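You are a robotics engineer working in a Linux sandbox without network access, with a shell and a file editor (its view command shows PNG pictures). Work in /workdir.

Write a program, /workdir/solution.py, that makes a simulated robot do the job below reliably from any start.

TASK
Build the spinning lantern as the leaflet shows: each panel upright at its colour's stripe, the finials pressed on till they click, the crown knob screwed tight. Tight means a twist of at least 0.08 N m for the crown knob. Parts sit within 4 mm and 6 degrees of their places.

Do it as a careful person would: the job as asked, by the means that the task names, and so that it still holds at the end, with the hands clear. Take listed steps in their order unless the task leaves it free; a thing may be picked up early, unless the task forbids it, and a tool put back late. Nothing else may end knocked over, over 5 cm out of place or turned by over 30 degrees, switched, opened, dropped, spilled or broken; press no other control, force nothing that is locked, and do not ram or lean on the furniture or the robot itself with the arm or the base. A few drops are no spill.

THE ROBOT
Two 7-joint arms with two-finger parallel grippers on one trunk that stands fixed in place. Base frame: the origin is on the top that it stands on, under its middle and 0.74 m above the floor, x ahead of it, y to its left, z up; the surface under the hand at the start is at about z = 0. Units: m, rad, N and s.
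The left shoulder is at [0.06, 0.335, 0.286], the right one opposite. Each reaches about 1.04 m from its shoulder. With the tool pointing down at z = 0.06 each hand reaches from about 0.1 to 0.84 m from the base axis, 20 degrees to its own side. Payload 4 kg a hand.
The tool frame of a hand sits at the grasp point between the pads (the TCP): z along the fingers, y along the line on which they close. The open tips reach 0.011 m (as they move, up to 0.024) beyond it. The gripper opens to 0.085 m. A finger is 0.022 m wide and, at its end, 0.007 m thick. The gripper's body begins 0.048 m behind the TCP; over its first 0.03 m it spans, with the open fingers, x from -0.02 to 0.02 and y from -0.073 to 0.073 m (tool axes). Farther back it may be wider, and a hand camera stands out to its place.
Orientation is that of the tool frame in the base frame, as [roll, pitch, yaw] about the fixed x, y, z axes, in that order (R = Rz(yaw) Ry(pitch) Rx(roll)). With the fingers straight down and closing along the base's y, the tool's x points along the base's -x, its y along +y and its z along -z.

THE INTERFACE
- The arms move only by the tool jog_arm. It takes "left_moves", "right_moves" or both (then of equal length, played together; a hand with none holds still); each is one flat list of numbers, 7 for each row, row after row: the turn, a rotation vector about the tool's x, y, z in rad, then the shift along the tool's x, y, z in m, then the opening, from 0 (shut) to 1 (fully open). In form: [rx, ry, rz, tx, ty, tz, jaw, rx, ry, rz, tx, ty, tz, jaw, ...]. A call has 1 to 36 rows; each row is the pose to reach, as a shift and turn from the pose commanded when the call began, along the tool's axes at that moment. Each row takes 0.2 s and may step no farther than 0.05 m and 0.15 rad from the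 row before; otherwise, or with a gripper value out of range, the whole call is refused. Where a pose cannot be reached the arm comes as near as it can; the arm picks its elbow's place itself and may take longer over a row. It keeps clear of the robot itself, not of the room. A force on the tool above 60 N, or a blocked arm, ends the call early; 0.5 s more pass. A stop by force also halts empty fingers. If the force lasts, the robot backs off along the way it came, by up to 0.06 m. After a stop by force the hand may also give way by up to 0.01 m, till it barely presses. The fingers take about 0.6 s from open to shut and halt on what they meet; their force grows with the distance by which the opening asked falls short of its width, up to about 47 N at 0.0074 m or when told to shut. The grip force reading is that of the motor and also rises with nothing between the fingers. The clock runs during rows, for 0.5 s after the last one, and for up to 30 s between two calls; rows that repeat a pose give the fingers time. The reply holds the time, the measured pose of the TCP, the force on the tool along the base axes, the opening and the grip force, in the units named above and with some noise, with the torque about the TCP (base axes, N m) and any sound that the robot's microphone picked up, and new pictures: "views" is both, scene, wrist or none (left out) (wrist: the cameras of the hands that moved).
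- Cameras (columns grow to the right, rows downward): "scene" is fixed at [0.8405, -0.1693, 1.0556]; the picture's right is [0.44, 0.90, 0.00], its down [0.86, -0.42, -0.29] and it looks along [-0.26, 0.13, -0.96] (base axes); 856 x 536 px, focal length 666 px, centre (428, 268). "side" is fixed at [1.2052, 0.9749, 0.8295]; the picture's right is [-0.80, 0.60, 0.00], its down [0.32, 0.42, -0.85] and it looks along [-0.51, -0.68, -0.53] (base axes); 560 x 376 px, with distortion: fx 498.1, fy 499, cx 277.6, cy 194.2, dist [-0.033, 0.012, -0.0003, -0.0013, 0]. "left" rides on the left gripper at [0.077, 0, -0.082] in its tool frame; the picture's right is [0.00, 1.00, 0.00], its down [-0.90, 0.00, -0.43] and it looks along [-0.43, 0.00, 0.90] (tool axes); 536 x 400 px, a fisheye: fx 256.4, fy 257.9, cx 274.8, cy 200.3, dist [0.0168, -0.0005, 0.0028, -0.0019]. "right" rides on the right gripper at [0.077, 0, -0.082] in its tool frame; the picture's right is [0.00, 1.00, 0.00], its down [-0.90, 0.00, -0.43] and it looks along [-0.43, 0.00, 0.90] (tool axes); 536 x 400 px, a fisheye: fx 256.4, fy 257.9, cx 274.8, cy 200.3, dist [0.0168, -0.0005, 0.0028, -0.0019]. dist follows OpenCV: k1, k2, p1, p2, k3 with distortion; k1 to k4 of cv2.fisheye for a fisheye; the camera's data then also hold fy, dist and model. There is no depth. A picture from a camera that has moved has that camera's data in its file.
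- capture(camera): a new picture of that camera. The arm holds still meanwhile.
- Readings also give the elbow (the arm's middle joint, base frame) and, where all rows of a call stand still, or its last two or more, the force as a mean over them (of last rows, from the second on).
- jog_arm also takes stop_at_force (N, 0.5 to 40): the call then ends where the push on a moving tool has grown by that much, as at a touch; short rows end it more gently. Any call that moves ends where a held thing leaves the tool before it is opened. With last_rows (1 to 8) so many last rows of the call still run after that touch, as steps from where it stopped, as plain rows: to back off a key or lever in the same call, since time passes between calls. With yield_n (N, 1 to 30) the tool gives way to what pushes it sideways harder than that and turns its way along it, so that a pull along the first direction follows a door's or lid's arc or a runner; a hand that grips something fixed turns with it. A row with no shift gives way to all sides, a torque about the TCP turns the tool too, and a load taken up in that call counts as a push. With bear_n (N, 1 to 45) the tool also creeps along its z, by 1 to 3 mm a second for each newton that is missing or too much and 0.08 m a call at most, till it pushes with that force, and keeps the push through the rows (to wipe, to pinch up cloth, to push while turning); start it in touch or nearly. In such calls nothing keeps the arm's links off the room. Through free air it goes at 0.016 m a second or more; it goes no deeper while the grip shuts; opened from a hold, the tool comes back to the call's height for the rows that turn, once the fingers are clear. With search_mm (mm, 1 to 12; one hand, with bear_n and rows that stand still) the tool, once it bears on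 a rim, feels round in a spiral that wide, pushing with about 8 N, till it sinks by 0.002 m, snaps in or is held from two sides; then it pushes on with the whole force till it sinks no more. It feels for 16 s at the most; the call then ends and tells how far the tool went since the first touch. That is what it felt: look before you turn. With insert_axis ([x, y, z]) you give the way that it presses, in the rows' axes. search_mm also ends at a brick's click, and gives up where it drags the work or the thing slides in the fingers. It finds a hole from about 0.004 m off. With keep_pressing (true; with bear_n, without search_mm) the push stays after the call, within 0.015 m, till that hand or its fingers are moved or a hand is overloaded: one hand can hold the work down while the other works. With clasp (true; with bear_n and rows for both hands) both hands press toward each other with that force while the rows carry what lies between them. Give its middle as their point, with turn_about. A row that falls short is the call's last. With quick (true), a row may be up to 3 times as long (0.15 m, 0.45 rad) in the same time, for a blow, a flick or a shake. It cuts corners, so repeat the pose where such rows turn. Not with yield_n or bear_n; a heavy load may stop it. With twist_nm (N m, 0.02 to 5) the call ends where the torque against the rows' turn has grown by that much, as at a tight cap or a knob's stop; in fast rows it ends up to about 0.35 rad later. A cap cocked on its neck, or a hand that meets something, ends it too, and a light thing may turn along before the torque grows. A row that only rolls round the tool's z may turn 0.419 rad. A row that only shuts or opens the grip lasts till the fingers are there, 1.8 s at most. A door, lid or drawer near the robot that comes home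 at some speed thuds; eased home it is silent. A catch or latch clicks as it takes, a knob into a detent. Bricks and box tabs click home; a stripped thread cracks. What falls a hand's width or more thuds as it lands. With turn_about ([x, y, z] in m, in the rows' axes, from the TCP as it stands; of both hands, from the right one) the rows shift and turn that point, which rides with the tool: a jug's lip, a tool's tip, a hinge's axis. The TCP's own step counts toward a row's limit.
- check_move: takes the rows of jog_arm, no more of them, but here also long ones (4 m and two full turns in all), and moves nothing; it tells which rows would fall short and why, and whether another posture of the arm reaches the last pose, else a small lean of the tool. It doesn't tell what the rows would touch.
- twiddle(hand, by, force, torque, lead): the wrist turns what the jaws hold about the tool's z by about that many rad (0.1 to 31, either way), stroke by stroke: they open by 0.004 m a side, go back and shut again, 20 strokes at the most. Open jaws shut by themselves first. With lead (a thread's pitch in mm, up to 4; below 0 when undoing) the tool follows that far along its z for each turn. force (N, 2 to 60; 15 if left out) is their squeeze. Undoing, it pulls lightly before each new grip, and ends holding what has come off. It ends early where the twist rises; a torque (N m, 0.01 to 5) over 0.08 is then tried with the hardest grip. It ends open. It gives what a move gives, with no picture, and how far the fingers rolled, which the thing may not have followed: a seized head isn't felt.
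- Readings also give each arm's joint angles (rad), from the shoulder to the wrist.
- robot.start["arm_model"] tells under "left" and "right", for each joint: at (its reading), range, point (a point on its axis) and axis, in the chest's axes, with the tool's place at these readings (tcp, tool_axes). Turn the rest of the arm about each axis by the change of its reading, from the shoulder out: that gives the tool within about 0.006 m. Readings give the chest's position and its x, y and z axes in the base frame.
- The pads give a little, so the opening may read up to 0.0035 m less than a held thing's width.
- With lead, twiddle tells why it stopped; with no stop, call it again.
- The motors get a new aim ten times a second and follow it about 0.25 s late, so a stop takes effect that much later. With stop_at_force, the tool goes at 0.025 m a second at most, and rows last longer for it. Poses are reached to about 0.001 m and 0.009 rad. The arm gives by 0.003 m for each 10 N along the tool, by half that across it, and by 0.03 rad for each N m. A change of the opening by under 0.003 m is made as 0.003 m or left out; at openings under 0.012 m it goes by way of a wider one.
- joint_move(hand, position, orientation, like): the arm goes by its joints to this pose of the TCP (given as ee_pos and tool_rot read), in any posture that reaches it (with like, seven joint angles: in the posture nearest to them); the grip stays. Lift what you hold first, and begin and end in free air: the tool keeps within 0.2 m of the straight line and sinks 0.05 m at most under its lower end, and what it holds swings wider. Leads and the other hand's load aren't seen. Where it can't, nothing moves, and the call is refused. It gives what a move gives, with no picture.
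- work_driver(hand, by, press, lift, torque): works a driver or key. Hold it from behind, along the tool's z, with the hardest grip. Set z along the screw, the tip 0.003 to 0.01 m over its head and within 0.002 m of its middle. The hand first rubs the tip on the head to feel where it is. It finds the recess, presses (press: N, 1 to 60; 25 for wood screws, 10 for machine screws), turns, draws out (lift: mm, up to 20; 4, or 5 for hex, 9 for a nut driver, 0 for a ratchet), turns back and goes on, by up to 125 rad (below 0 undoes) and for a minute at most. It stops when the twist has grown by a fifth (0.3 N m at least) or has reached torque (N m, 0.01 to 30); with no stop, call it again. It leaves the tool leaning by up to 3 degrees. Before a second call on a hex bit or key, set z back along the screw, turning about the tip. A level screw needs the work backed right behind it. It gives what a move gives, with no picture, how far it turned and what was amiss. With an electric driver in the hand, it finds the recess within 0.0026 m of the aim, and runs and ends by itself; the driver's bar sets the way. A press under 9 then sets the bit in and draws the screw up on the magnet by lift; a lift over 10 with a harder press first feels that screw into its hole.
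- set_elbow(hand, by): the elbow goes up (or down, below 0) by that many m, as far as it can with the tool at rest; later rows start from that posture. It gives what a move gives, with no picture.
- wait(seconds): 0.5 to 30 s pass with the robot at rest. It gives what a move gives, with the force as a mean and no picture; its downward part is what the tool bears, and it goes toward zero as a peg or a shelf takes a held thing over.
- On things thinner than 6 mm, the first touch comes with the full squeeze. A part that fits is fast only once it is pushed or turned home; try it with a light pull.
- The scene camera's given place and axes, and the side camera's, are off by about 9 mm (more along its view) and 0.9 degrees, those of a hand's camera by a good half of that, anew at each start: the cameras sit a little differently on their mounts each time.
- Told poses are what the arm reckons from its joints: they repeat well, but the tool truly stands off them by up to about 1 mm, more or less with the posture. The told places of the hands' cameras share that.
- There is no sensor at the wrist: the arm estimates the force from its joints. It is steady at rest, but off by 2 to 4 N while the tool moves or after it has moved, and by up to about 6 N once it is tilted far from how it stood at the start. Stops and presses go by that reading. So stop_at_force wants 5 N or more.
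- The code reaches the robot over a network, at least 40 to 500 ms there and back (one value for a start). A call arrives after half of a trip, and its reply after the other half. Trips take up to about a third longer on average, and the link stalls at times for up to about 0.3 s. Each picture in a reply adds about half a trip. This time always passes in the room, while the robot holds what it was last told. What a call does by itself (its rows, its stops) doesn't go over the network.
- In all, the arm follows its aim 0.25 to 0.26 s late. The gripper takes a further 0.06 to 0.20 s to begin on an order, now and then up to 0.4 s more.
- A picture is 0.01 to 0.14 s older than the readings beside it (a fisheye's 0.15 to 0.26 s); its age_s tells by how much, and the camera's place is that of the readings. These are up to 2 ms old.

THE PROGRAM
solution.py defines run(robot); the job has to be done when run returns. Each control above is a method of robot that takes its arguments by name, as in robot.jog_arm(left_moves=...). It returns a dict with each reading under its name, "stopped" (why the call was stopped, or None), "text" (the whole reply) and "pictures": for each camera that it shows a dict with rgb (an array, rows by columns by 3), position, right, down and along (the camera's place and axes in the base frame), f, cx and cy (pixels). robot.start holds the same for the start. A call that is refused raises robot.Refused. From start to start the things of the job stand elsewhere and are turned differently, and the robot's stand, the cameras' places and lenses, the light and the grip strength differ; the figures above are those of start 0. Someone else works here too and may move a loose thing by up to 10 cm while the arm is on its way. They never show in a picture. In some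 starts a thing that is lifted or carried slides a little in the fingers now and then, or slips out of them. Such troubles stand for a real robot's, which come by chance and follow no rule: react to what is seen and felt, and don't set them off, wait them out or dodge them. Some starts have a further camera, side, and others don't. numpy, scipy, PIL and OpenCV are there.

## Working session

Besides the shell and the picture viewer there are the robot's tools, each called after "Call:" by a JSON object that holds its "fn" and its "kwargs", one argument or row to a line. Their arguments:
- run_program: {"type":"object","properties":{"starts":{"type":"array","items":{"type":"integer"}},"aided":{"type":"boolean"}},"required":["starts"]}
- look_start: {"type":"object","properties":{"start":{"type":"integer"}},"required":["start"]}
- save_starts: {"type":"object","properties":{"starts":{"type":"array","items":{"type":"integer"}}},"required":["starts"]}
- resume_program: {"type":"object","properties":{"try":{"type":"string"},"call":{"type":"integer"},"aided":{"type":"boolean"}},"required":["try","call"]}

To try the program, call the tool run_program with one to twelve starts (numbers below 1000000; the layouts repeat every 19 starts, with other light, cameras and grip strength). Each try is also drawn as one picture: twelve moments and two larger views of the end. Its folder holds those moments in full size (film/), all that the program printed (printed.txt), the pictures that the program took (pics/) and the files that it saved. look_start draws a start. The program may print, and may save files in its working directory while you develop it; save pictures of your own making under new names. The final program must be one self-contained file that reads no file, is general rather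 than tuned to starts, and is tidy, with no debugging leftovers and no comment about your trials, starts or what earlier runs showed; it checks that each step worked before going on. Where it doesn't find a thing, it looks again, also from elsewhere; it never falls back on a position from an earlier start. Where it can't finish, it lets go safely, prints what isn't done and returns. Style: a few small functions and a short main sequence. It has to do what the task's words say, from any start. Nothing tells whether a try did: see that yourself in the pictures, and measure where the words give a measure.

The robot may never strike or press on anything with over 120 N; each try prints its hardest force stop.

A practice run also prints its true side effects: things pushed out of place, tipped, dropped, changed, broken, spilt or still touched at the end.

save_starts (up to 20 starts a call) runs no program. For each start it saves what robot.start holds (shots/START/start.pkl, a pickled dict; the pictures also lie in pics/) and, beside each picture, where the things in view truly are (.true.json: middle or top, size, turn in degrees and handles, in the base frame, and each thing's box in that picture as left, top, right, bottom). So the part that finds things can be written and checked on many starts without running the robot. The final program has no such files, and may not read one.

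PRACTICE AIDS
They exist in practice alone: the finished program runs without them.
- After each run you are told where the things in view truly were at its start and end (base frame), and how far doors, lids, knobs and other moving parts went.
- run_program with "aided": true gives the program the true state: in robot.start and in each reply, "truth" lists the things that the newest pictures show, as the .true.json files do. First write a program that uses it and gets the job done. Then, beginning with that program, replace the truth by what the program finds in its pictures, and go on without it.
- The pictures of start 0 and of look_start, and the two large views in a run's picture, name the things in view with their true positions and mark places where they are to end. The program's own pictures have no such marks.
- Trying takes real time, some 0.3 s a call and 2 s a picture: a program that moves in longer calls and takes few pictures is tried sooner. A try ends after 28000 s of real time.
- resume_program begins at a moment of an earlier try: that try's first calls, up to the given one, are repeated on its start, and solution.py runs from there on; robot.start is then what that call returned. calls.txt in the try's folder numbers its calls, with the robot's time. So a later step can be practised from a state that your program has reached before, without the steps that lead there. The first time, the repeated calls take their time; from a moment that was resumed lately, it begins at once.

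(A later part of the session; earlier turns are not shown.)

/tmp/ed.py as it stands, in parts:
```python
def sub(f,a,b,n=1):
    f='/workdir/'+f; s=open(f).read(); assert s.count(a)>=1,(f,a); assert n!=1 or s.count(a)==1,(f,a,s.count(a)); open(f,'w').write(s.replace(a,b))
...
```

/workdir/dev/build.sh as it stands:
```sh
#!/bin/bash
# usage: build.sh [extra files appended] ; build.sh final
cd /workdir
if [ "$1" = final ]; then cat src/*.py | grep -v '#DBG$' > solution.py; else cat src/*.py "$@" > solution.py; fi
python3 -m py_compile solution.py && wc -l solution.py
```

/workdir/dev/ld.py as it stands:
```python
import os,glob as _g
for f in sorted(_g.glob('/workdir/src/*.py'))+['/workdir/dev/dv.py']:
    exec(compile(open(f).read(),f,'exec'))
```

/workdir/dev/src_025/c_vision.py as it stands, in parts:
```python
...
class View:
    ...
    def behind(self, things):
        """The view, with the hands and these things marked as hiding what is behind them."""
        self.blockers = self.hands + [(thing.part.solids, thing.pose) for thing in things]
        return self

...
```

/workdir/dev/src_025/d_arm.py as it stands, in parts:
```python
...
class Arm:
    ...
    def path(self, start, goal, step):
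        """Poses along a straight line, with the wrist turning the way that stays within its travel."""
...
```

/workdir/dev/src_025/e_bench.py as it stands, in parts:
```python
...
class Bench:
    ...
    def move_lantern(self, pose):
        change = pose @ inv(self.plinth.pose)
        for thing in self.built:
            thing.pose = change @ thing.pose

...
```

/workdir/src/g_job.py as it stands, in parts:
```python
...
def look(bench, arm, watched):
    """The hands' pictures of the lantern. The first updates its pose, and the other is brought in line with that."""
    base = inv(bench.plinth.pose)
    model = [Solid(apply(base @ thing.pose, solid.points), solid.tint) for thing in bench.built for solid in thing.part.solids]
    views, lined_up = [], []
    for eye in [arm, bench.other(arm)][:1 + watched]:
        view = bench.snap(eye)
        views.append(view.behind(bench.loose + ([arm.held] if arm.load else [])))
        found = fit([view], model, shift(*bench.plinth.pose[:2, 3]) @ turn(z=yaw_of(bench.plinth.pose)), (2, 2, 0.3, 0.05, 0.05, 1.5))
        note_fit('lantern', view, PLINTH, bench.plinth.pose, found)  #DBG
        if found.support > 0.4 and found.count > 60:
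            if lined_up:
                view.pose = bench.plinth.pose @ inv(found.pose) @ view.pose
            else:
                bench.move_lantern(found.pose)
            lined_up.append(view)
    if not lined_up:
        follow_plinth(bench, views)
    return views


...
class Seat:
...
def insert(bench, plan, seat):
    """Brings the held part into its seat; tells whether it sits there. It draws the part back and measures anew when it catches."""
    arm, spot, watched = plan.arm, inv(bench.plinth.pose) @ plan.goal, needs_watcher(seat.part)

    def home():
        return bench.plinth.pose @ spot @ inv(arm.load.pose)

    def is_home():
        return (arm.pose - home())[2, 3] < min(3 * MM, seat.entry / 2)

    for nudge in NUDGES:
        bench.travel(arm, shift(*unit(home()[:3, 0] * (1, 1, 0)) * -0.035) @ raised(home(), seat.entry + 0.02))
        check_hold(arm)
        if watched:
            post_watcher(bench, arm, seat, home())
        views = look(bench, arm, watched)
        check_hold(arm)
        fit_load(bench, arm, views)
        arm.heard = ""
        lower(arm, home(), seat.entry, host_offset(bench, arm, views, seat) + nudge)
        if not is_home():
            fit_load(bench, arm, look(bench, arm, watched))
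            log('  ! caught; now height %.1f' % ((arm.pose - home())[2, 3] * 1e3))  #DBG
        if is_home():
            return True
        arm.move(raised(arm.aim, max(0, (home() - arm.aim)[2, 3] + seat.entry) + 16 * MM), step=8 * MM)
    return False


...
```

```bash
cd /workdir; cp -r src dev/src_025b; cat > /tmp/e1.py <<'E'
import sys; sys.path.insert(0,'/tmp')
from ed import *
sub('src/e_bench.py','''        for thing in self.built:
            thing.pose = change @ thing.pose''','''        for thing in self.built + self.doubtful:
            thing.pose = change @ thing.pose''')
sub('src/g_job.py','''        views.append(view.behind(bench.loose + ([arm.held] if arm.load else [])))''','''        views.append(view.behind(bench.loose + bench.doubtful + ([arm.held] if arm.load else [])))''')
sub('src/g_job.py','''        if not is_home():
            fit_load''','''        if watched and not is_home():
            fit_load''')
E
python3 /tmp/e1.py; ls runs/025_start77 runs/025_start77/film; cat src/f_plan.py
```

```text
runs/025_start77:
calls.txt
film
film.png
fits.pkl
log.txt
pics
printed.txt
solution.py
state00.pkz
state01.pkz
state02.pkz
state03.pkz
state04.pkz
state05.pkz
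state06.pkz
state07.pkz
state08.pkz
state09.pkz
state10.pkz
state11.pkz
state12.pkz
state13.pkz
state14.pkz
state15.pkz
state16.pkz
state17.pkz
state18.pkz
views0.pkl
views1.pkl
views2.pkl

runs/025_start77/film:
00_0s.png
01_37s.png
02_61s.png
03_129s.png
04_189s.png
05_265s.png
06_331s.png
07_460s.png
08_637s.png
09_831s.png
10_925s.png
11_1044s.png


# ---------------------------------------------------------------- planning a grip

PAD = 11 * MM  # half a finger's width
PINCH = 8 * MM  # from the finger tips to the middle of the grip
PLAY = 12 * MM  # by which the fingers open wider than a part
CROWDING = {0: 10, 2 * MM: 6, 4 * MM: 1.5, 8 * MM: 0.5, 14 * MM: 0.15}  # the cost of coming so near to another thing
AWKWARD = 8  # the cost from which a grip is not worth having
CARRY = 0.17  # the height at which a part passes over all others
BACK_OFF = 0.09  # how far a hand stands back before and after a part changes hands
ROCK = 18 * DEG  # from this tilt a small round part rocks onto its foot by itself


class Grip:
    """A hand's pose in a part's frame, the span of the part between its fingers, and what speaks against it.

    Where shutting the fingers swings the part into line, hold is the hand's pose in its frame afterwards."""

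    def __init__(self, pose, span, cost=0.0, opening=None, hold=None):
        self.pose, self.span, self.cost = pose, span, cost
        self.opening, self.hold = opening or span + PLAY, pose if hold is None else hold


class Plan:
    """Which arm takes a thing with which grip, and the thing's pose at the goal."""

    def __init__(self, cost, arm, thing, grip, goal=None):
        self.cost, self.arm, self.thing, self.grip, self.goal = cost, arm, thing, grip, goal


def cheapest(plans):
    return min(plans, key=lambda plan: plan.cost, default=None)


@cache
def hand_skin(opening):
    """Points on a hand that is open by so many mm, and the headroom that each of them needs."""
    points = skin(fingers(opening * MM), 4 * MM)
    return np.vstack([HAND_SKIN, points]), np.repeat([20 * MM, -0.5 * MM], [len(HAND_SKIN), len(points)])


class Rating:
    """Rates a hand's pose by the strain on the arm and by how near the open hand comes to other things.

    carry is the height to which the thing is lifted; at CARRY it is on its way to its seat.
    Behind a panel's seat there is just room for a finger, so the drum and its wheel don't count there."""

    def __init__(self, bench, thing, carry):
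        passed = [thing] + [other for other in bench.built if other.part in (DRUM, VANE) and thing.part.flat and carry == CARRY]
        self.reliefs, self.carry = [(bench.relief(margin, passed), cost) for margin, cost in CROWDING.items()], carry
        self.blocked = bench.blocked

    def __call__(self, arm, pose, grip):
        hand = pose @ grip.pose
        strain = max(arm.strain(hand), arm.strain(raised(hand, max(0, self.carry - pose[2, 3]))))
        if strain > 20 or hand[2, 2] > 0.2:
            return strain + 30
        body, headroom = hand_skin(round(grip.opening / MM))
        points = apply(hand, body)
        spots, heights = cells(points), points[:, 2] - headroom
        repeats = sum(np.linalg.norm((hand - old)[:3, 3]) < 0.02 and abs(hand[:3, 1] @ old[:3, 1]) > 0.95 for old in self.blocked)
        return strain + 3 * abs(hand[2, 1]) + 4 * repeats + sum(cost for relief, cost in self.reliefs if np.any(relief[spots] > heights))


def crossing(arm, pose):
    """The cost of reaching over to the other arm's side."""
    return np.interp(pose[1, 3] * arm.side, (-0.45, -0.3, 0, 0.1), (10, 2, 0.2, 0))


def from_tips(tips, gap):
    """The pose of a hand that is open by the gap and points down the z of a frame between its finger tips."""
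    return tips @ DOWN @ shift(z=-finger_reach(gap))


def grip_sets(part):
    """The proper grips, leaning about the line on which the fingers close, as lists that differ in their yaw alone. A deep grip is the safer one."""
    yaws = np.array([90, 270] if part.flat else range(0, 360, 90 if part is POST else 15)) * DEG
    for lean in np.array([0] if part is KNOB else [0, 10, -10, 20, -20, 30, -30, 40, -40]) * DEG:
        for aside, higher in product((21 * MM, -21 * MM), (0, 7 * MM, 19 * MM)) if part.flat else [(0, 0)]:
            tips = shift(aside - PINCH * np.sin(lean), 0, part.tips + higher + PAD * abs(np.sin(lean))) @ turn(y=lean)
            cost = (lean / (30 * DEG)) ** 2 * (1.3 if lean > 0 else 1) + 60 * higher
            yield yaws, [Grip(from_tips(turn(z=yaw) @ tips, part.width), part.width, cost) for yaw in yaws]


def plan_carry(bench, thing, goal):
    """The easiest way to bring a standing thing to the goal, or to a pose that looks the same."""
    rate, period, plans = Rating(bench, thing, CARRY), thing.part.period, []
    for arm, (yaws, grips) in product(bench.arms, grip_sets(thing.part)):
        cost = grips[0].cost + crossing(arm, thing.pose)
        if not plans or cost < cheapest(plans).cost:
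            take, put = (np.array([rate(arm, pose, grip) for grip in grips]) for pose in (thing.pose, goal))
            turns = yaws - yaws[:, None]
            costs = take[:, None] + put + (1000 * np.abs(wrap(turns, period)) if period else 0)
            first, last = np.unravel_index(costs.argmin(), costs.shape)
            plans.append(Plan(cost + costs.min(), arm, thing, grips[first], goal @ turn(z=turns[first, last])))
    return cheapest(plans)


def plan_watch(watcher, hands, target):
    """A pose from which a hand's camera sees a target under the other hand, best along the line on which that one's fingers close."""
    options = []
    for bearing, distance, height, side in product(np.arange(30, 151, 15) * DEG * watcher.side, (0.2, 0.24, 0.28), (0.15, 0.22), (1, -1)):
        out, height = np.array([np.cos(bearing), np.sin(bearing), 0]), height + max(0, 0.12 - target[2])
        roll = turn(x=side * (np.arctan2(distance, height) - 33 * DEG))
        pose = hand_pose(target + out * distance + UP * height, bearing - side * np.pi / 2) @ roll @ shift(-0.037, 0, 0.0815)
        crowding = np.interp(min(apart(pose, hand) for hand in hands), (ROOM, 1.5 * ROOM), (20, 0)) + np.interp(pose[0, 3], (0.33, 0.38), (5, 0))
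        options.append((watcher.strain(pose) + crowding + 5 * np.hypot(distance, height) - 3 * min(0.85, abs(out @ hands[-1][:3, 1])), pose))
    return min(options, key=lambda option: option[0])[1]


# ---------------------------------------------------------------- planning for round parts that lie

def belly_down(pose):
    """A round part's pose, turned about its axis so that its x points up."""
    return pose @ turn(z=np.arctan2(pose[2, 1], pose[2, 0]))


def lying_grips(part, tilts, edges, cost=0.0):
    """Grips on a lying part, in its belly-down frame, with the wrist tilted toward its tip and the fingers' edge so far from its foot."""
    for (tilt, edge), flip in product(zip(tilts, edges), QUARTERS[::2]):
        tips = shift(PAD * abs(np.sin(tilt)) - 7 * MM, 0, edge + PAD * np.cos(tilt)) @ turn(y=np.pi / 2 - tilt) @ flip
        yield Grip(from_tips(tips, part.width), part.width, cost)


def crosswise_grips(part):
    """Narrow grips from above on a lying part, at any angle to it, for where there is no room at its sides."""
    for yaw, aside in product(range(0, 360, 15), (0, 6 * MM, -6 * MM)):
        tips = shift(-7 * MM, 0, part.slices[0]) @ turn(y=np.pi / 2) @ turn(z=yaw * DEG)
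        across = apply(inv(tips), part.bulk.points)[:, 1]
        span, cost = np.ptp(across), 4.5 + abs(np.sin(2 * yaw * DEG)) + 60 * abs(aside)
        yield Grip(from_tips(tips @ shift(aside, across.min() + span / 2), span), span, cost, span + 7 * MM)


def free_spots(bench, thing):
    """The nearest places on the boards with room for a part, else the place under it."""
    relief = bench.relief(24 * MM + thing.part.size.max() / 2, [thing])
    spots = np.array([(x, y, BOARD) for x in np.arange(0.46, 0.66, 0.03) for y in np.arange(-0.4, 0.55, 0.03)])
    spots = spots[(relief[cells(spots)] < BOARD + MM) & (cv2.erode(bench.ground, np.ones((25, 25)))[cells(spots)] > BOARD - MM)]
    spots = spots[np.linalg.norm(spots - thing.middle, axis=1).argsort()[:12]]
    return [shift(*spot) for spot in spots] or [shift(*thing.middle[:2], bench.relief(2 * MM, [thing])[cells(thing.skin)].max())]


def plan_stand(bench, thing):
    """The easiest way to set a lying round part on its foot, or else to lay it down where that can be done."""
    part, rate, plans = thing.part, Rating(bench, thing, 0.05), []
    spots = free_spots(bench, thing)
    tipped = shift(x=-part.width / 2) @ turn(y=-ROCK) @ shift(x=part.width / 2)
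    standing = [spot @ turn(z=yaw * DEG) @ tipped for spot in spots for yaw in range(0, 360, 30)]
    lying = [spot @ shift(z=part.width / 2) @ turn(z=-np.pi / 2) @ turn(y=-np.pi / 2) for spot in spots]
    tilts = np.array([22, 30, 38, 46]) * DEG
    edges = (2 * MM - (part.width / 2 - 7 * MM + 2 * PAD * np.sin(tilts)) * np.sin(ROCK)) / np.cos(ROCK)
    options = [(lying_grips(part, tilts, edges), standing), (crosswise_grips(part), lying)]
    options += [(lying_grips(part, np.arange(-30, 31, 15) * DEG, [edge] * 5, 2.5 + 100 * edge), lying) for edge in (-3 * MM, 2 * MM, 6 * MM)]
    for grips, goals in options:
        takes = [(grip.cost + crossing(arm, thing.pose) + rate(arm, thing.pose, grip), arm, grip) for grip, arm in product(grips, bench.arms)]
        for take, arm, grip in sorted(takes, key=lambda take: take[0])[:4]:
            plans += [Plan(take + crossing(arm, goal) + rate(arm, goal, grip), arm, thing, grip, goal) for goal in goals]
    return cheapest(plans)


# ---------------------------------------------------------------- planning for long parts that have fallen

def edge_grips(thing, slants):
    """Grips on a panel's edges. At a slant, one finger reaches under the edge and the other meets the upper face."""
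    part = thing.part
    middle = QUARTERS[0 if thing.pose[2, 0] > 0 else 2] @ shift(z=part.size[2] / 2)
    for way, along, slant, depth, flip in product(range(4), (0, 30, -30), slants, np.array([3.8, 6, 9, 14, 25]) * MM, QUARTERS[1::2]):
        edge = middle @ turn(x=way * np.pi / 2) @ shift(0, along * MM, part.size[2 - way % 2] / 2)
        hold = from_tips(edge @ shift(z=-depth) @ flip, part.width)
        cost = (0, 0.7, 1.4, 0.7)[way] + abs(along) / 100 + 0.008 / depth + (slant / (55 * DEG)) ** 2
        spare = min(depth / 2, 4 * MM)
        opening = spare + (part.width + 3 * MM + depth * np.sin(slant)) / np.cos(slant)
        tips = edge @ shift(x=-part.width / 2) @ turn(y=slant) @ shift(opening / 2 - spare, 0, -depth) @ flip
        if opening < 0.056:
            yield Grip(from_tips(tips, opening), part.width, cost, opening, hold) if slant else Grip(hold, part.width, cost)


def rod_grips(part):
    """Grips across the thick stretch of a post or spindle, with the fingers' corners so far past its axis."""
    span, heights, turns = (part.width, (55, 40, 70), 4) if part is POST else (10 * MM, (36, 24), 12)
    for yaw, lean, height, past in product(range(turns), (90, 70, 110, 50, 130), heights, np.array([4, 7.5, 14]) * MM):
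        for sign in (1, -1):
            slope = sign * lean * DEG
            tips = turn(z=2 * np.pi * yaw / turns) @ shift(sign * (PAD * abs(np.cos(slope)) - past), 0, height * MM) @ turn(y=slope)
            yield Grip(from_tips(tips, span), span, 0.7 + 2 * np.cos(slope) ** 2 + abs(height - heights[0]) / 40 + 0.004 / past)


def makeshift_grips(thing, slants=(0,)):
    """All the grips that hold a long part, whether or not it can be fitted with them."""
    proper = [grip for _, grips in grip_sets(thing.part) for grip in grips]
    return proper + list(edge_grips(thing, np.array(slants) * DEG) if thing.part.flat else rod_grips(thing.part))


def plan_salvage(bench, thing, pose):
    """The easiest grip on a fallen part that lies at the pose."""
    rate, grips = Rating(bench, thing, 0.12), makeshift_grips(Thing(thing.part, pose), (0, 25, 40, 50, 57))
    return cheapest(Plan(grip.cost + crossing(arm, pose) + rate(arm, pose, grip), arm, thing, grip) for grip, arm in product(grips, bench.arms))


def plan_drag(bench, thing):
    """How to drag a panel that lies flat, by a finger on its middle, till an edge stands out where it can be gripped."""
    relief, firm = bench.relief(4 * MM, [thing]), cv2.erode(bench.ground, np.ones((13, 13)))
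    rate, plans = Rating(bench, thing, 0), []
    for bearing, distance in product(np.arange(0, 360, 45) * DEG, np.arange(0.025, 0.19, 0.025)):
        step = apply(turn(z=bearing), (distance, 0, 0))
        swept = np.vstack([thing.skin + share * step for share in np.linspace(0, 1, 8)])
        swept = swept[thing.part.bulk.distance(apply(inv(thing.pose), swept)) > 5 * MM]
        height = firm[cells(np.array([thing.middle + step]))][0]
        goal = shift(*step[:2], height + thing.part.width / 2 - thing.middle[2]) @ levelled(thing)
        overhang = np.mean(bench.ground[cells(apply(goal, thing.part.skin))] < height - 6 * MM)
        if overhang > 0.1 and np.all(relief[cells(swept)] < swept[:, 2] + 3 * MM):
            cost = plan_salvage(bench, thing, goal).cost + 8 * distance + 6 * sum(unit(step) @ snag > 0.9 for snag in bench.snags)
            for arm, yaw in product(bench.arms, range(0, 360, 45)):
                grip = Grip(inv(thing.pose) @ from_tips(shift(*thing.middle + UP * thing.part.width / 2) @ turn(z=yaw * DEG), 0), 0, opening=MM)
                ease = max(rate(arm, pose, grip) for pose in (thing.pose, shift(*step) @ thing.pose))
                plans.append(Plan(cost + ease + crossing(arm, goal), arm, thing, grip, goal))
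    return cheapest(plans)


def plan_fitting(bench, arm, goal):
    """How well the part in a hand can be brought to the goal as it is held."""
    part, grip, rate = arm.load.part, Grip(inv(arm.load.pose), arm.span), Rating(bench, arm.held, CARRY)
    depth = part.size[2] - apply(grip.pose, (0, 0, finger_reach(arm.span)))[2]
    cost = AWKWARD * (depth < 12 * MM or tilt_of(grip.pose @ DOWN) > 43 * DEG)
    goals = [goal @ turn(z=yaw) for yaw in np.arange(0, 6.2, part.period or 15 * DEG)]
    return cheapest(Plan(cost + rate(arm, goal, grip), arm, arm.held, grip, goal) for goal in goals)


def plan_handover(bench, giver, goal, meetings=None):
    """The other hand's grip on a held part, if it can be one that suits the goal, and the part's pose as it changes hands."""
    taker, held, rate = bench.other(giver), giver.held, Rating(bench, giver.held, 0)
    own, at_goal = Grip(inv(giver.load.pose), giver.span), Rating(bench, held, CARRY)
    options = [(AWKWARD + grip.cost, grip) for grip in makeshift_grips(held)]
    for _, grips in grip_sets(held.part):
        ease = min(at_goal(taker, goal, grip) for grip in grips)
        options += [(ease + grip.cost, grip) for grip in grips]
    fist = cKDTree(apply(own.pose, hand_skin(round(own.opening / MM))[0]))
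    roomy = (option for option in sorted(options, key=lambda option: option[0])
             if fist.query(apply(option[1].pose, hand_skin(round(option[1].opening / MM))[0]), distance_upper_bound=12 * MM)[0].min() > 12 * MM)
    meetings = meetings or [shift(0.52, bench.board[1, 3] + aside, 0.25) @ turn(x=-giver.side * lean * DEG) @ turn(z=yaw * DEG) @ DOWN @ giver.load.pose
                            for aside, lean, yaw in product((0.15, 0.25, 0.35), (15, 45, 75), range(0, 360, 45))]

    def effort(arm, pose, grip):
        hand = pose @ grip.pose
        return rate(arm, pose, grip) + arm.strain(hand @ shift(z=-BACK_OFF)) + 3 * max(0, hand[1, 2] * arm.side + 0.3) * (arm is taker)

    offers = [(effort(giver, pose, own), pose) for pose in meetings]
    return cheapest(Plan(cost + offer + effort(taker, pose, grip), taker, held, grip, pose) for cost, grip in islice(roomy, 60) for offer, pose in offers)
```

```bash
cd /workdir; cat src/c_zfind.py
```

```text
# ---------------------------------------------------------------- searching

TABLE = np.array([[0.36, -0.56], [0.76, 0.64]])
CELL = 2 * MM
LIKENESS = {"red": (0.2, 0.4), "green": (0.2, 0.35), "blue": (0.1, 0.3), "yellow": (0.17, 0.32), "gold": (0.2, 0.4),
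            "white": (0.25, 0.45), "steel": (0.65, 0.85), "dark": (0.3, 0.55)}


class Thing:
    """A part, where it is, and the views that showed it there."""

    def __init__(self, part, pose, views=()):
        self.part, self.pose, self.views = part, pose, list(views)

    @property
    def middle(self):
        return apply(self.pose, (0, 0, 0.45 * self.part.size[2]))

    @property
    def skin(self):
        return apply(self.pose, self.part.skin)

    def covers(self, point):
        return self.part.bulk.distance(apply(inv(self.pose), point)) < 5 * MM

    def contains(self, point):
        return any(solid.distance(apply(inv(self.pose), point)) < 0 for solid in self.part.solids)


def around(point, radius):
    return np.asarray(point[:2]) + [[-radius], [radius]]


def likeness(view, tint):
    """How like the tint each pixel looks."""
    if tint not in view.likeness:
        view.likeness[tint] = np.interp(tint_score(tint.replace("steel", "grey"), view.rgb), LIKENESS[tint], (0, 1)).astype(np.float32)
    return view.likeness[tint]


def stray_likeness(view, part, known):
    """How like the part's main tint each pixel looks, less the known things of that tint, and with a panel's picture filled in."""
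    image = likeness(view, part.tint).copy()
    for points in (apply(thing.pose, solid.points) for thing in known for solid in thing.part.solids if solid.tint == part.tint):
        hull = cv2.convexHull(view.project(points).round().astype(np.int32))
        cv2.polylines(cv2.fillConvexPoly(image, hull, 0), [hull], True, 0, 3)
    if part.flat:
        score, image = tint_score(part.tint, view.rgb) * (image > 0), 0.5 * image
        for share, value in ((0.6, 0.8), (0.85, 0.9), (1.15, 1)):
            vivid = cv2.erode((score > share * LIKENESS[part.tint][1]).astype(np.uint8), None)
            for blob in map(cv2.convexHull, cv2.findContours(vivid, cv2.RETR_EXTERNAL, cv2.CHAIN_APPROX_SIMPLE)[0]):
                if cv2.contourArea(blob) < (0.6 * view.focal[0]) ** 2:
                    cv2.fillConvexPoly(image, blob, value)
    return image


def level_map(views, images, points):
    """The views' images at a level grid of points, as a mean over the views that show it."""
    total, weight = 0.0, 1e-6
    for view, image in zip(views, images):
        coarse = cv2.resize(points, None, fx=0.25, fy=0.25, interpolation=cv2.INTER_AREA)
        pixels = view.project(coarse)
        trust = view.shows(pixels) / np.sum((coarse - view.pose[:3, 3]) ** 2, axis=-1)
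        fine = cv2.resize(np.dstack([pixels, trust]).astype(np.float32), points.shape[1::-1])
        total = total + fine[..., 2] * cv2.remap(image, fine[..., 0], fine[..., 1], cv2.INTER_LINEAR)
        weight = weight + fine[..., 2]
    return total / weight


def level_grid(zone, height):
    rows, columns = 4 * np.ceil((zone[1] - zone[0]) / (4 * CELL)).astype(int)
    return np.dstack([*np.mgrid[:rows, :columns] * CELL + zone[0][:, None, None], np.full((rows, columns), height)])


def stencil(part, height, tint, yaw):
    """The part's cross-section in that tint, less a band round it; it sums to zero."""
    half = int(np.hypot(*part.size[:2]) / 2 / CELL) + 6
    x, y = np.mgrid[-half:half + 1, -half:half + 1] * CELL
    points = apply(turn(z=-yaw), np.dstack([x, y, np.full_like(x, height)]))
    inside = np.any([solid.distance(points) < CELL / 3 for solid in part.solids if solid.tint == tint], axis=0)
    near, far = (cv2.dilate(inside.astype(np.uint8), cv2.getStructuringElement(cv2.MORPH_ELLIPSE, (size, size))) for size in (3, 9))
    return (inside / inside.sum() - (far - near) / np.sum(far - near)).astype(np.float32)


def likely_places(views, part, zone, count):
    """Rough upright poses where the pictures look most like the part, best first."""
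    x, y, _ = level_grid(zone, 0.0).transpose(2, 0, 1)
    maps = {(height, tint): level_map(views, [likeness(view, tint) for view in views], level_grid(zone, part.level + height))
            for height in part.slices for tint in {solid.tint for solid in part.solids if solid.tint in LIKENESS and solid.spans(height)}}
    yaws = np.arange(0, part.period or 1e-3, (10 if part is PLINTH else 5) * DEG)
    scores = np.array([np.mean([cv2.filter2D(likeness, -1, stencil(part, *key, yaw), borderType=cv2.BORDER_REPLICATE)
                                for key, likeness in maps.items()], axis=0) for yaw in yaws])
    best, places = scores.max(0), []
    while len(places) < count and best.max() > 0.05:
        cell = np.unravel_index(best.argmax(), best.shape)
        places.append(shift(x[cell], y[cell], part.level) @ turn(z=yaws[scores[:, cell[0], cell[1]].argmax()]))
        best[np.hypot(x - x[cell], y - y[cell]) < 0.7 * part.size[:2].max()] = 0
    return places


def is_lying(pose):
    return tilt_of(pose) > 1


def is_tumbled(part, pose):
    """Tells whether a part is neither in its rack nor, if it has none, nearly level on the table or a board."""
    if part.racked:
        return tilt_of(pose) > 8 * DEG or abs(pose[2, 3] - part.level) > 3 * MM
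    return apply(pose, part.bulk.points)[:, 2].min() > 14 * MM or 25 * DEG < tilt_of(pose) < 80 * DEG


def refit(views, part, pose, reaches=(8, 5, 3, 2, 2), rise=4, twist=20):
    """Fits a part that rests on something, in the nearest views that show it."""
    middle = Thing(part, pose).middle
    views = sorted((view for view in views if view.shows(view.project(middle))), key=lambda view: np.linalg.norm(view.pose[:3, 3] - middle))
    if is_tumbled(part, pose):
        return fit(views[:4], part.solids, pose, (4, 4, rise, rise, rise, 5), reaches, shift(*middle))
    lean = 0.5 if is_lying(pose) else part.lean
    return fit(views[:4], part.solids + part.cover, pose, (6, 6, 0.05 if part.racked else rise, lean, lean, twist), reaches, shift(*middle))


def fit_at(views, part, place):
    """The best fit at a rough place; the small round parts may have toppled."""
    starts = [place]
    if part in (FINIAL, KNOB):
        starts += [place @ shift(z=part.width / 2) @ turn(z=way * DEG) @ turn(y=np.pi / 2) @ shift(z=-part.slices[0]) for way in range(0, 360, 45)]
    if part is POST:
        starts = [place @ turn(z=yaw * DEG) for yaw in (0, 30, 60)]
    if part.flat:
        starts = [place @ shift(x=aside * MM) @ turn(z=yaw * DEG) for aside in (-5, 0, 5) for yaw in (-12, 0, 12)]
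    best = max((refit(views, part, start, (9, 6, 4, 3)) for start in starts), key=lambda found: found.support)
    return refit(views, part, best.pose, (4, 3, 2, 2))


def search(views, part, zone, known, count):
    """Up to count things of a kind, none of them where a known thing is."""
    places = [place for place in likely_places(views, part, zone, count + 20) if not any(thing.covers(Thing(part, place).middle) for thing in known)]
    things = []
    for found in sorted((fit_at(views, part, place) for place in places[:count + 4]), key=lambda found: -found.support):
        thing = Thing(part, found.pose, views)
        thing.support = found.support  #DBG
        if found.support > 0.52 and found.count > 25 and not any(other.covers(point) for other in known + things for point in [thing.middle] + [thing.pose[:3, 3]] * part.racked):
            things.append(thing)
    return things[:count]


def swarm(volume, inside, outside, random):
    """The pose that puts the inside points where the volume is full and the outside ones where it is empty, by breeding the best guesses.

    Gives that pose, from the volume's corner, and how well it does so."""
    probes = np.vstack([inside, outside])
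    weights = np.r_[np.full(len(inside), 1 / len(inside)), np.full(len(outside), -0.7 / len(outside))]
    odds = volume.ravel().astype(float) ** 4 + 1e-12
    middles = np.transpose(np.unravel_index(random.choice(odds.size, 4000, p=odds / odds.sum()), volume.shape)).astype(float)
    turns, volume = Rotation.from_quat(random.normal(size=(4000, 4))), np.pad(volume, 1)
    for spread in np.geomspace(1, 0.04, 28):
        spots = (probes @ turns.as_matrix().transpose(0, 2, 1) / CELL + middles[:, None] + 1.5).astype(int).clip(0, np.array(volume.shape) - 1)
        scores = volume[spots[..., 0], spots[..., 1], spots[..., 2]] @ weights
        best = np.argsort(-scores)[:150].repeat(10)
        noise = spread * random.normal(size=(len(best), 6)) * (np.arange(len(best)) % 10 > 0)[:, None]
        middles, turns = middles[best] + noise[:, :3] * (0.1 * np.ptp(inside, axis=0).max() / CELL), Rotation.from_rotvec(0.3 * noise[:, 3:]) * turns[best]
    return shift(*middles[0] * CELL) @ turn(*turns[0].as_rotvec()), scores.max()


def waviness(view, part, pose):
    """How much a view shows of the wavy line along a panel's foot, as a dip between two stretches of the panel's colour."""
    band = np.array([[(0, side * y, z) for z in range(9, 23)] for side in (1, -1) for y in range(12, 32)]) * MM
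    pixels = view.project(apply(pose, band))
    scores = tint_score(part.tint, view.colours(pixels))
    field = np.minimum(scores[:, :3].max(1), scores[:, -3:].max(1))
    return np.mean((field - scores[:, 2:-2].min(1)).clip(0, 0.15) * (field > LIKENESS[part.tint][0]) * view.shows(pixels).all(1))


def right_way_up(views, part, pose):
    """Of the two poses that fit a panel's field, the one with the wavy line at the foot."""
    if not part.flat:
        return pose
    return max(pose, pose @ shift(z=106 * MM) @ turn(x=np.pi), key=lambda pose: sum(waviness(view, part, pose) for view in views))


def search_tumbled(views, part, zone, known, count):
    """Up to count things of a kind that lie or lean anyhow, none of them in a known thing."""
    body, random = [solid for solid in part.solids if solid.tint == part.tint], np.random.default_rng(0)
    points = skin(body, part.size.max() / 30)
    middle, size = (points.min(0) + points.max(0)) / 2, np.ptp(points, axis=0)
    grown = middle + (points - middle) * (1 + 12 * MM / size * (size > 5 * MM))
    grown = grown[np.min([solid.distance(grown) for solid in body], axis=0) > 3 * MM]
    inside, outside = (random.permutation(points)[:130] - middle for points in (points, grown))
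    images = [stray_likeness(view, part, known) for view in views]
    volume = np.dstack([level_map(views, images, level_grid(zone, height)) for height in np.arange(0, 0.21, CELL)]) ** 2
    views, things = [view.behind(known) for view in views], []
    for _ in range(3):
        local, score = swarm(volume, inside, outside, random)
        found = Fit(shift(*zone[0]) @ local @ shift(*-middle), 0, 0)
        for _ in range(3):
            rough = found.pose @ shift(*middle)
            starts = [shift(z=random.normal() * 0.1 * size.max()) @ rough @ turn(*random.normal(size=3) * 0.2) @ turn(x=way * np.pi / 2) for way in range(24)]
            fits = [fit(views, part.solids, start @ shift(*-middle), (8,) * 6, (13, 9, 6, 4, 3), rough) for start in starts]
            found = max(fits + [found], key=Fit.merit)
        found = fit(views, part.solids, right_way_up(views, part, found.pose), (3,) * 6, (4, 3, 2, 2), rough)
        log('   tumbled?', part.name, s6(found.pose), '%.2f %.2f/%d' % (score, found.support, found.count))  #DBG
        thing = Thing(part, found.pose, views)
        if score > 0.2 and found.merit() > 0.55 and thing.skin[:, 2].min() > -5 * MM and not any(other.contains(thing.middle) for other in known + things):
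            things.append(thing)
        if len(things) == count:
            break
        spots = (apply(local, points - middle) / CELL).round().astype(int)
        volume[tuple(slice(max(0, low - 2), high + 3) for low, high in zip(spots.min(0), spots.max(0)))] = 0
    return things
```

```bash
cd /workdir; dev/build.sh dev/dbg.py; timeout 500 python3 dev/mock.py 16:50 0 20 2>&1 | tail -5
```

```text
1828 solution.py
finial cpu 3.1 sim 36
finial cpu 3.4 sim 34
finial cpu 4.8 sim 60
finial cpu 5.0 sim 78
crown knob cpu 3.2 sim 72
```

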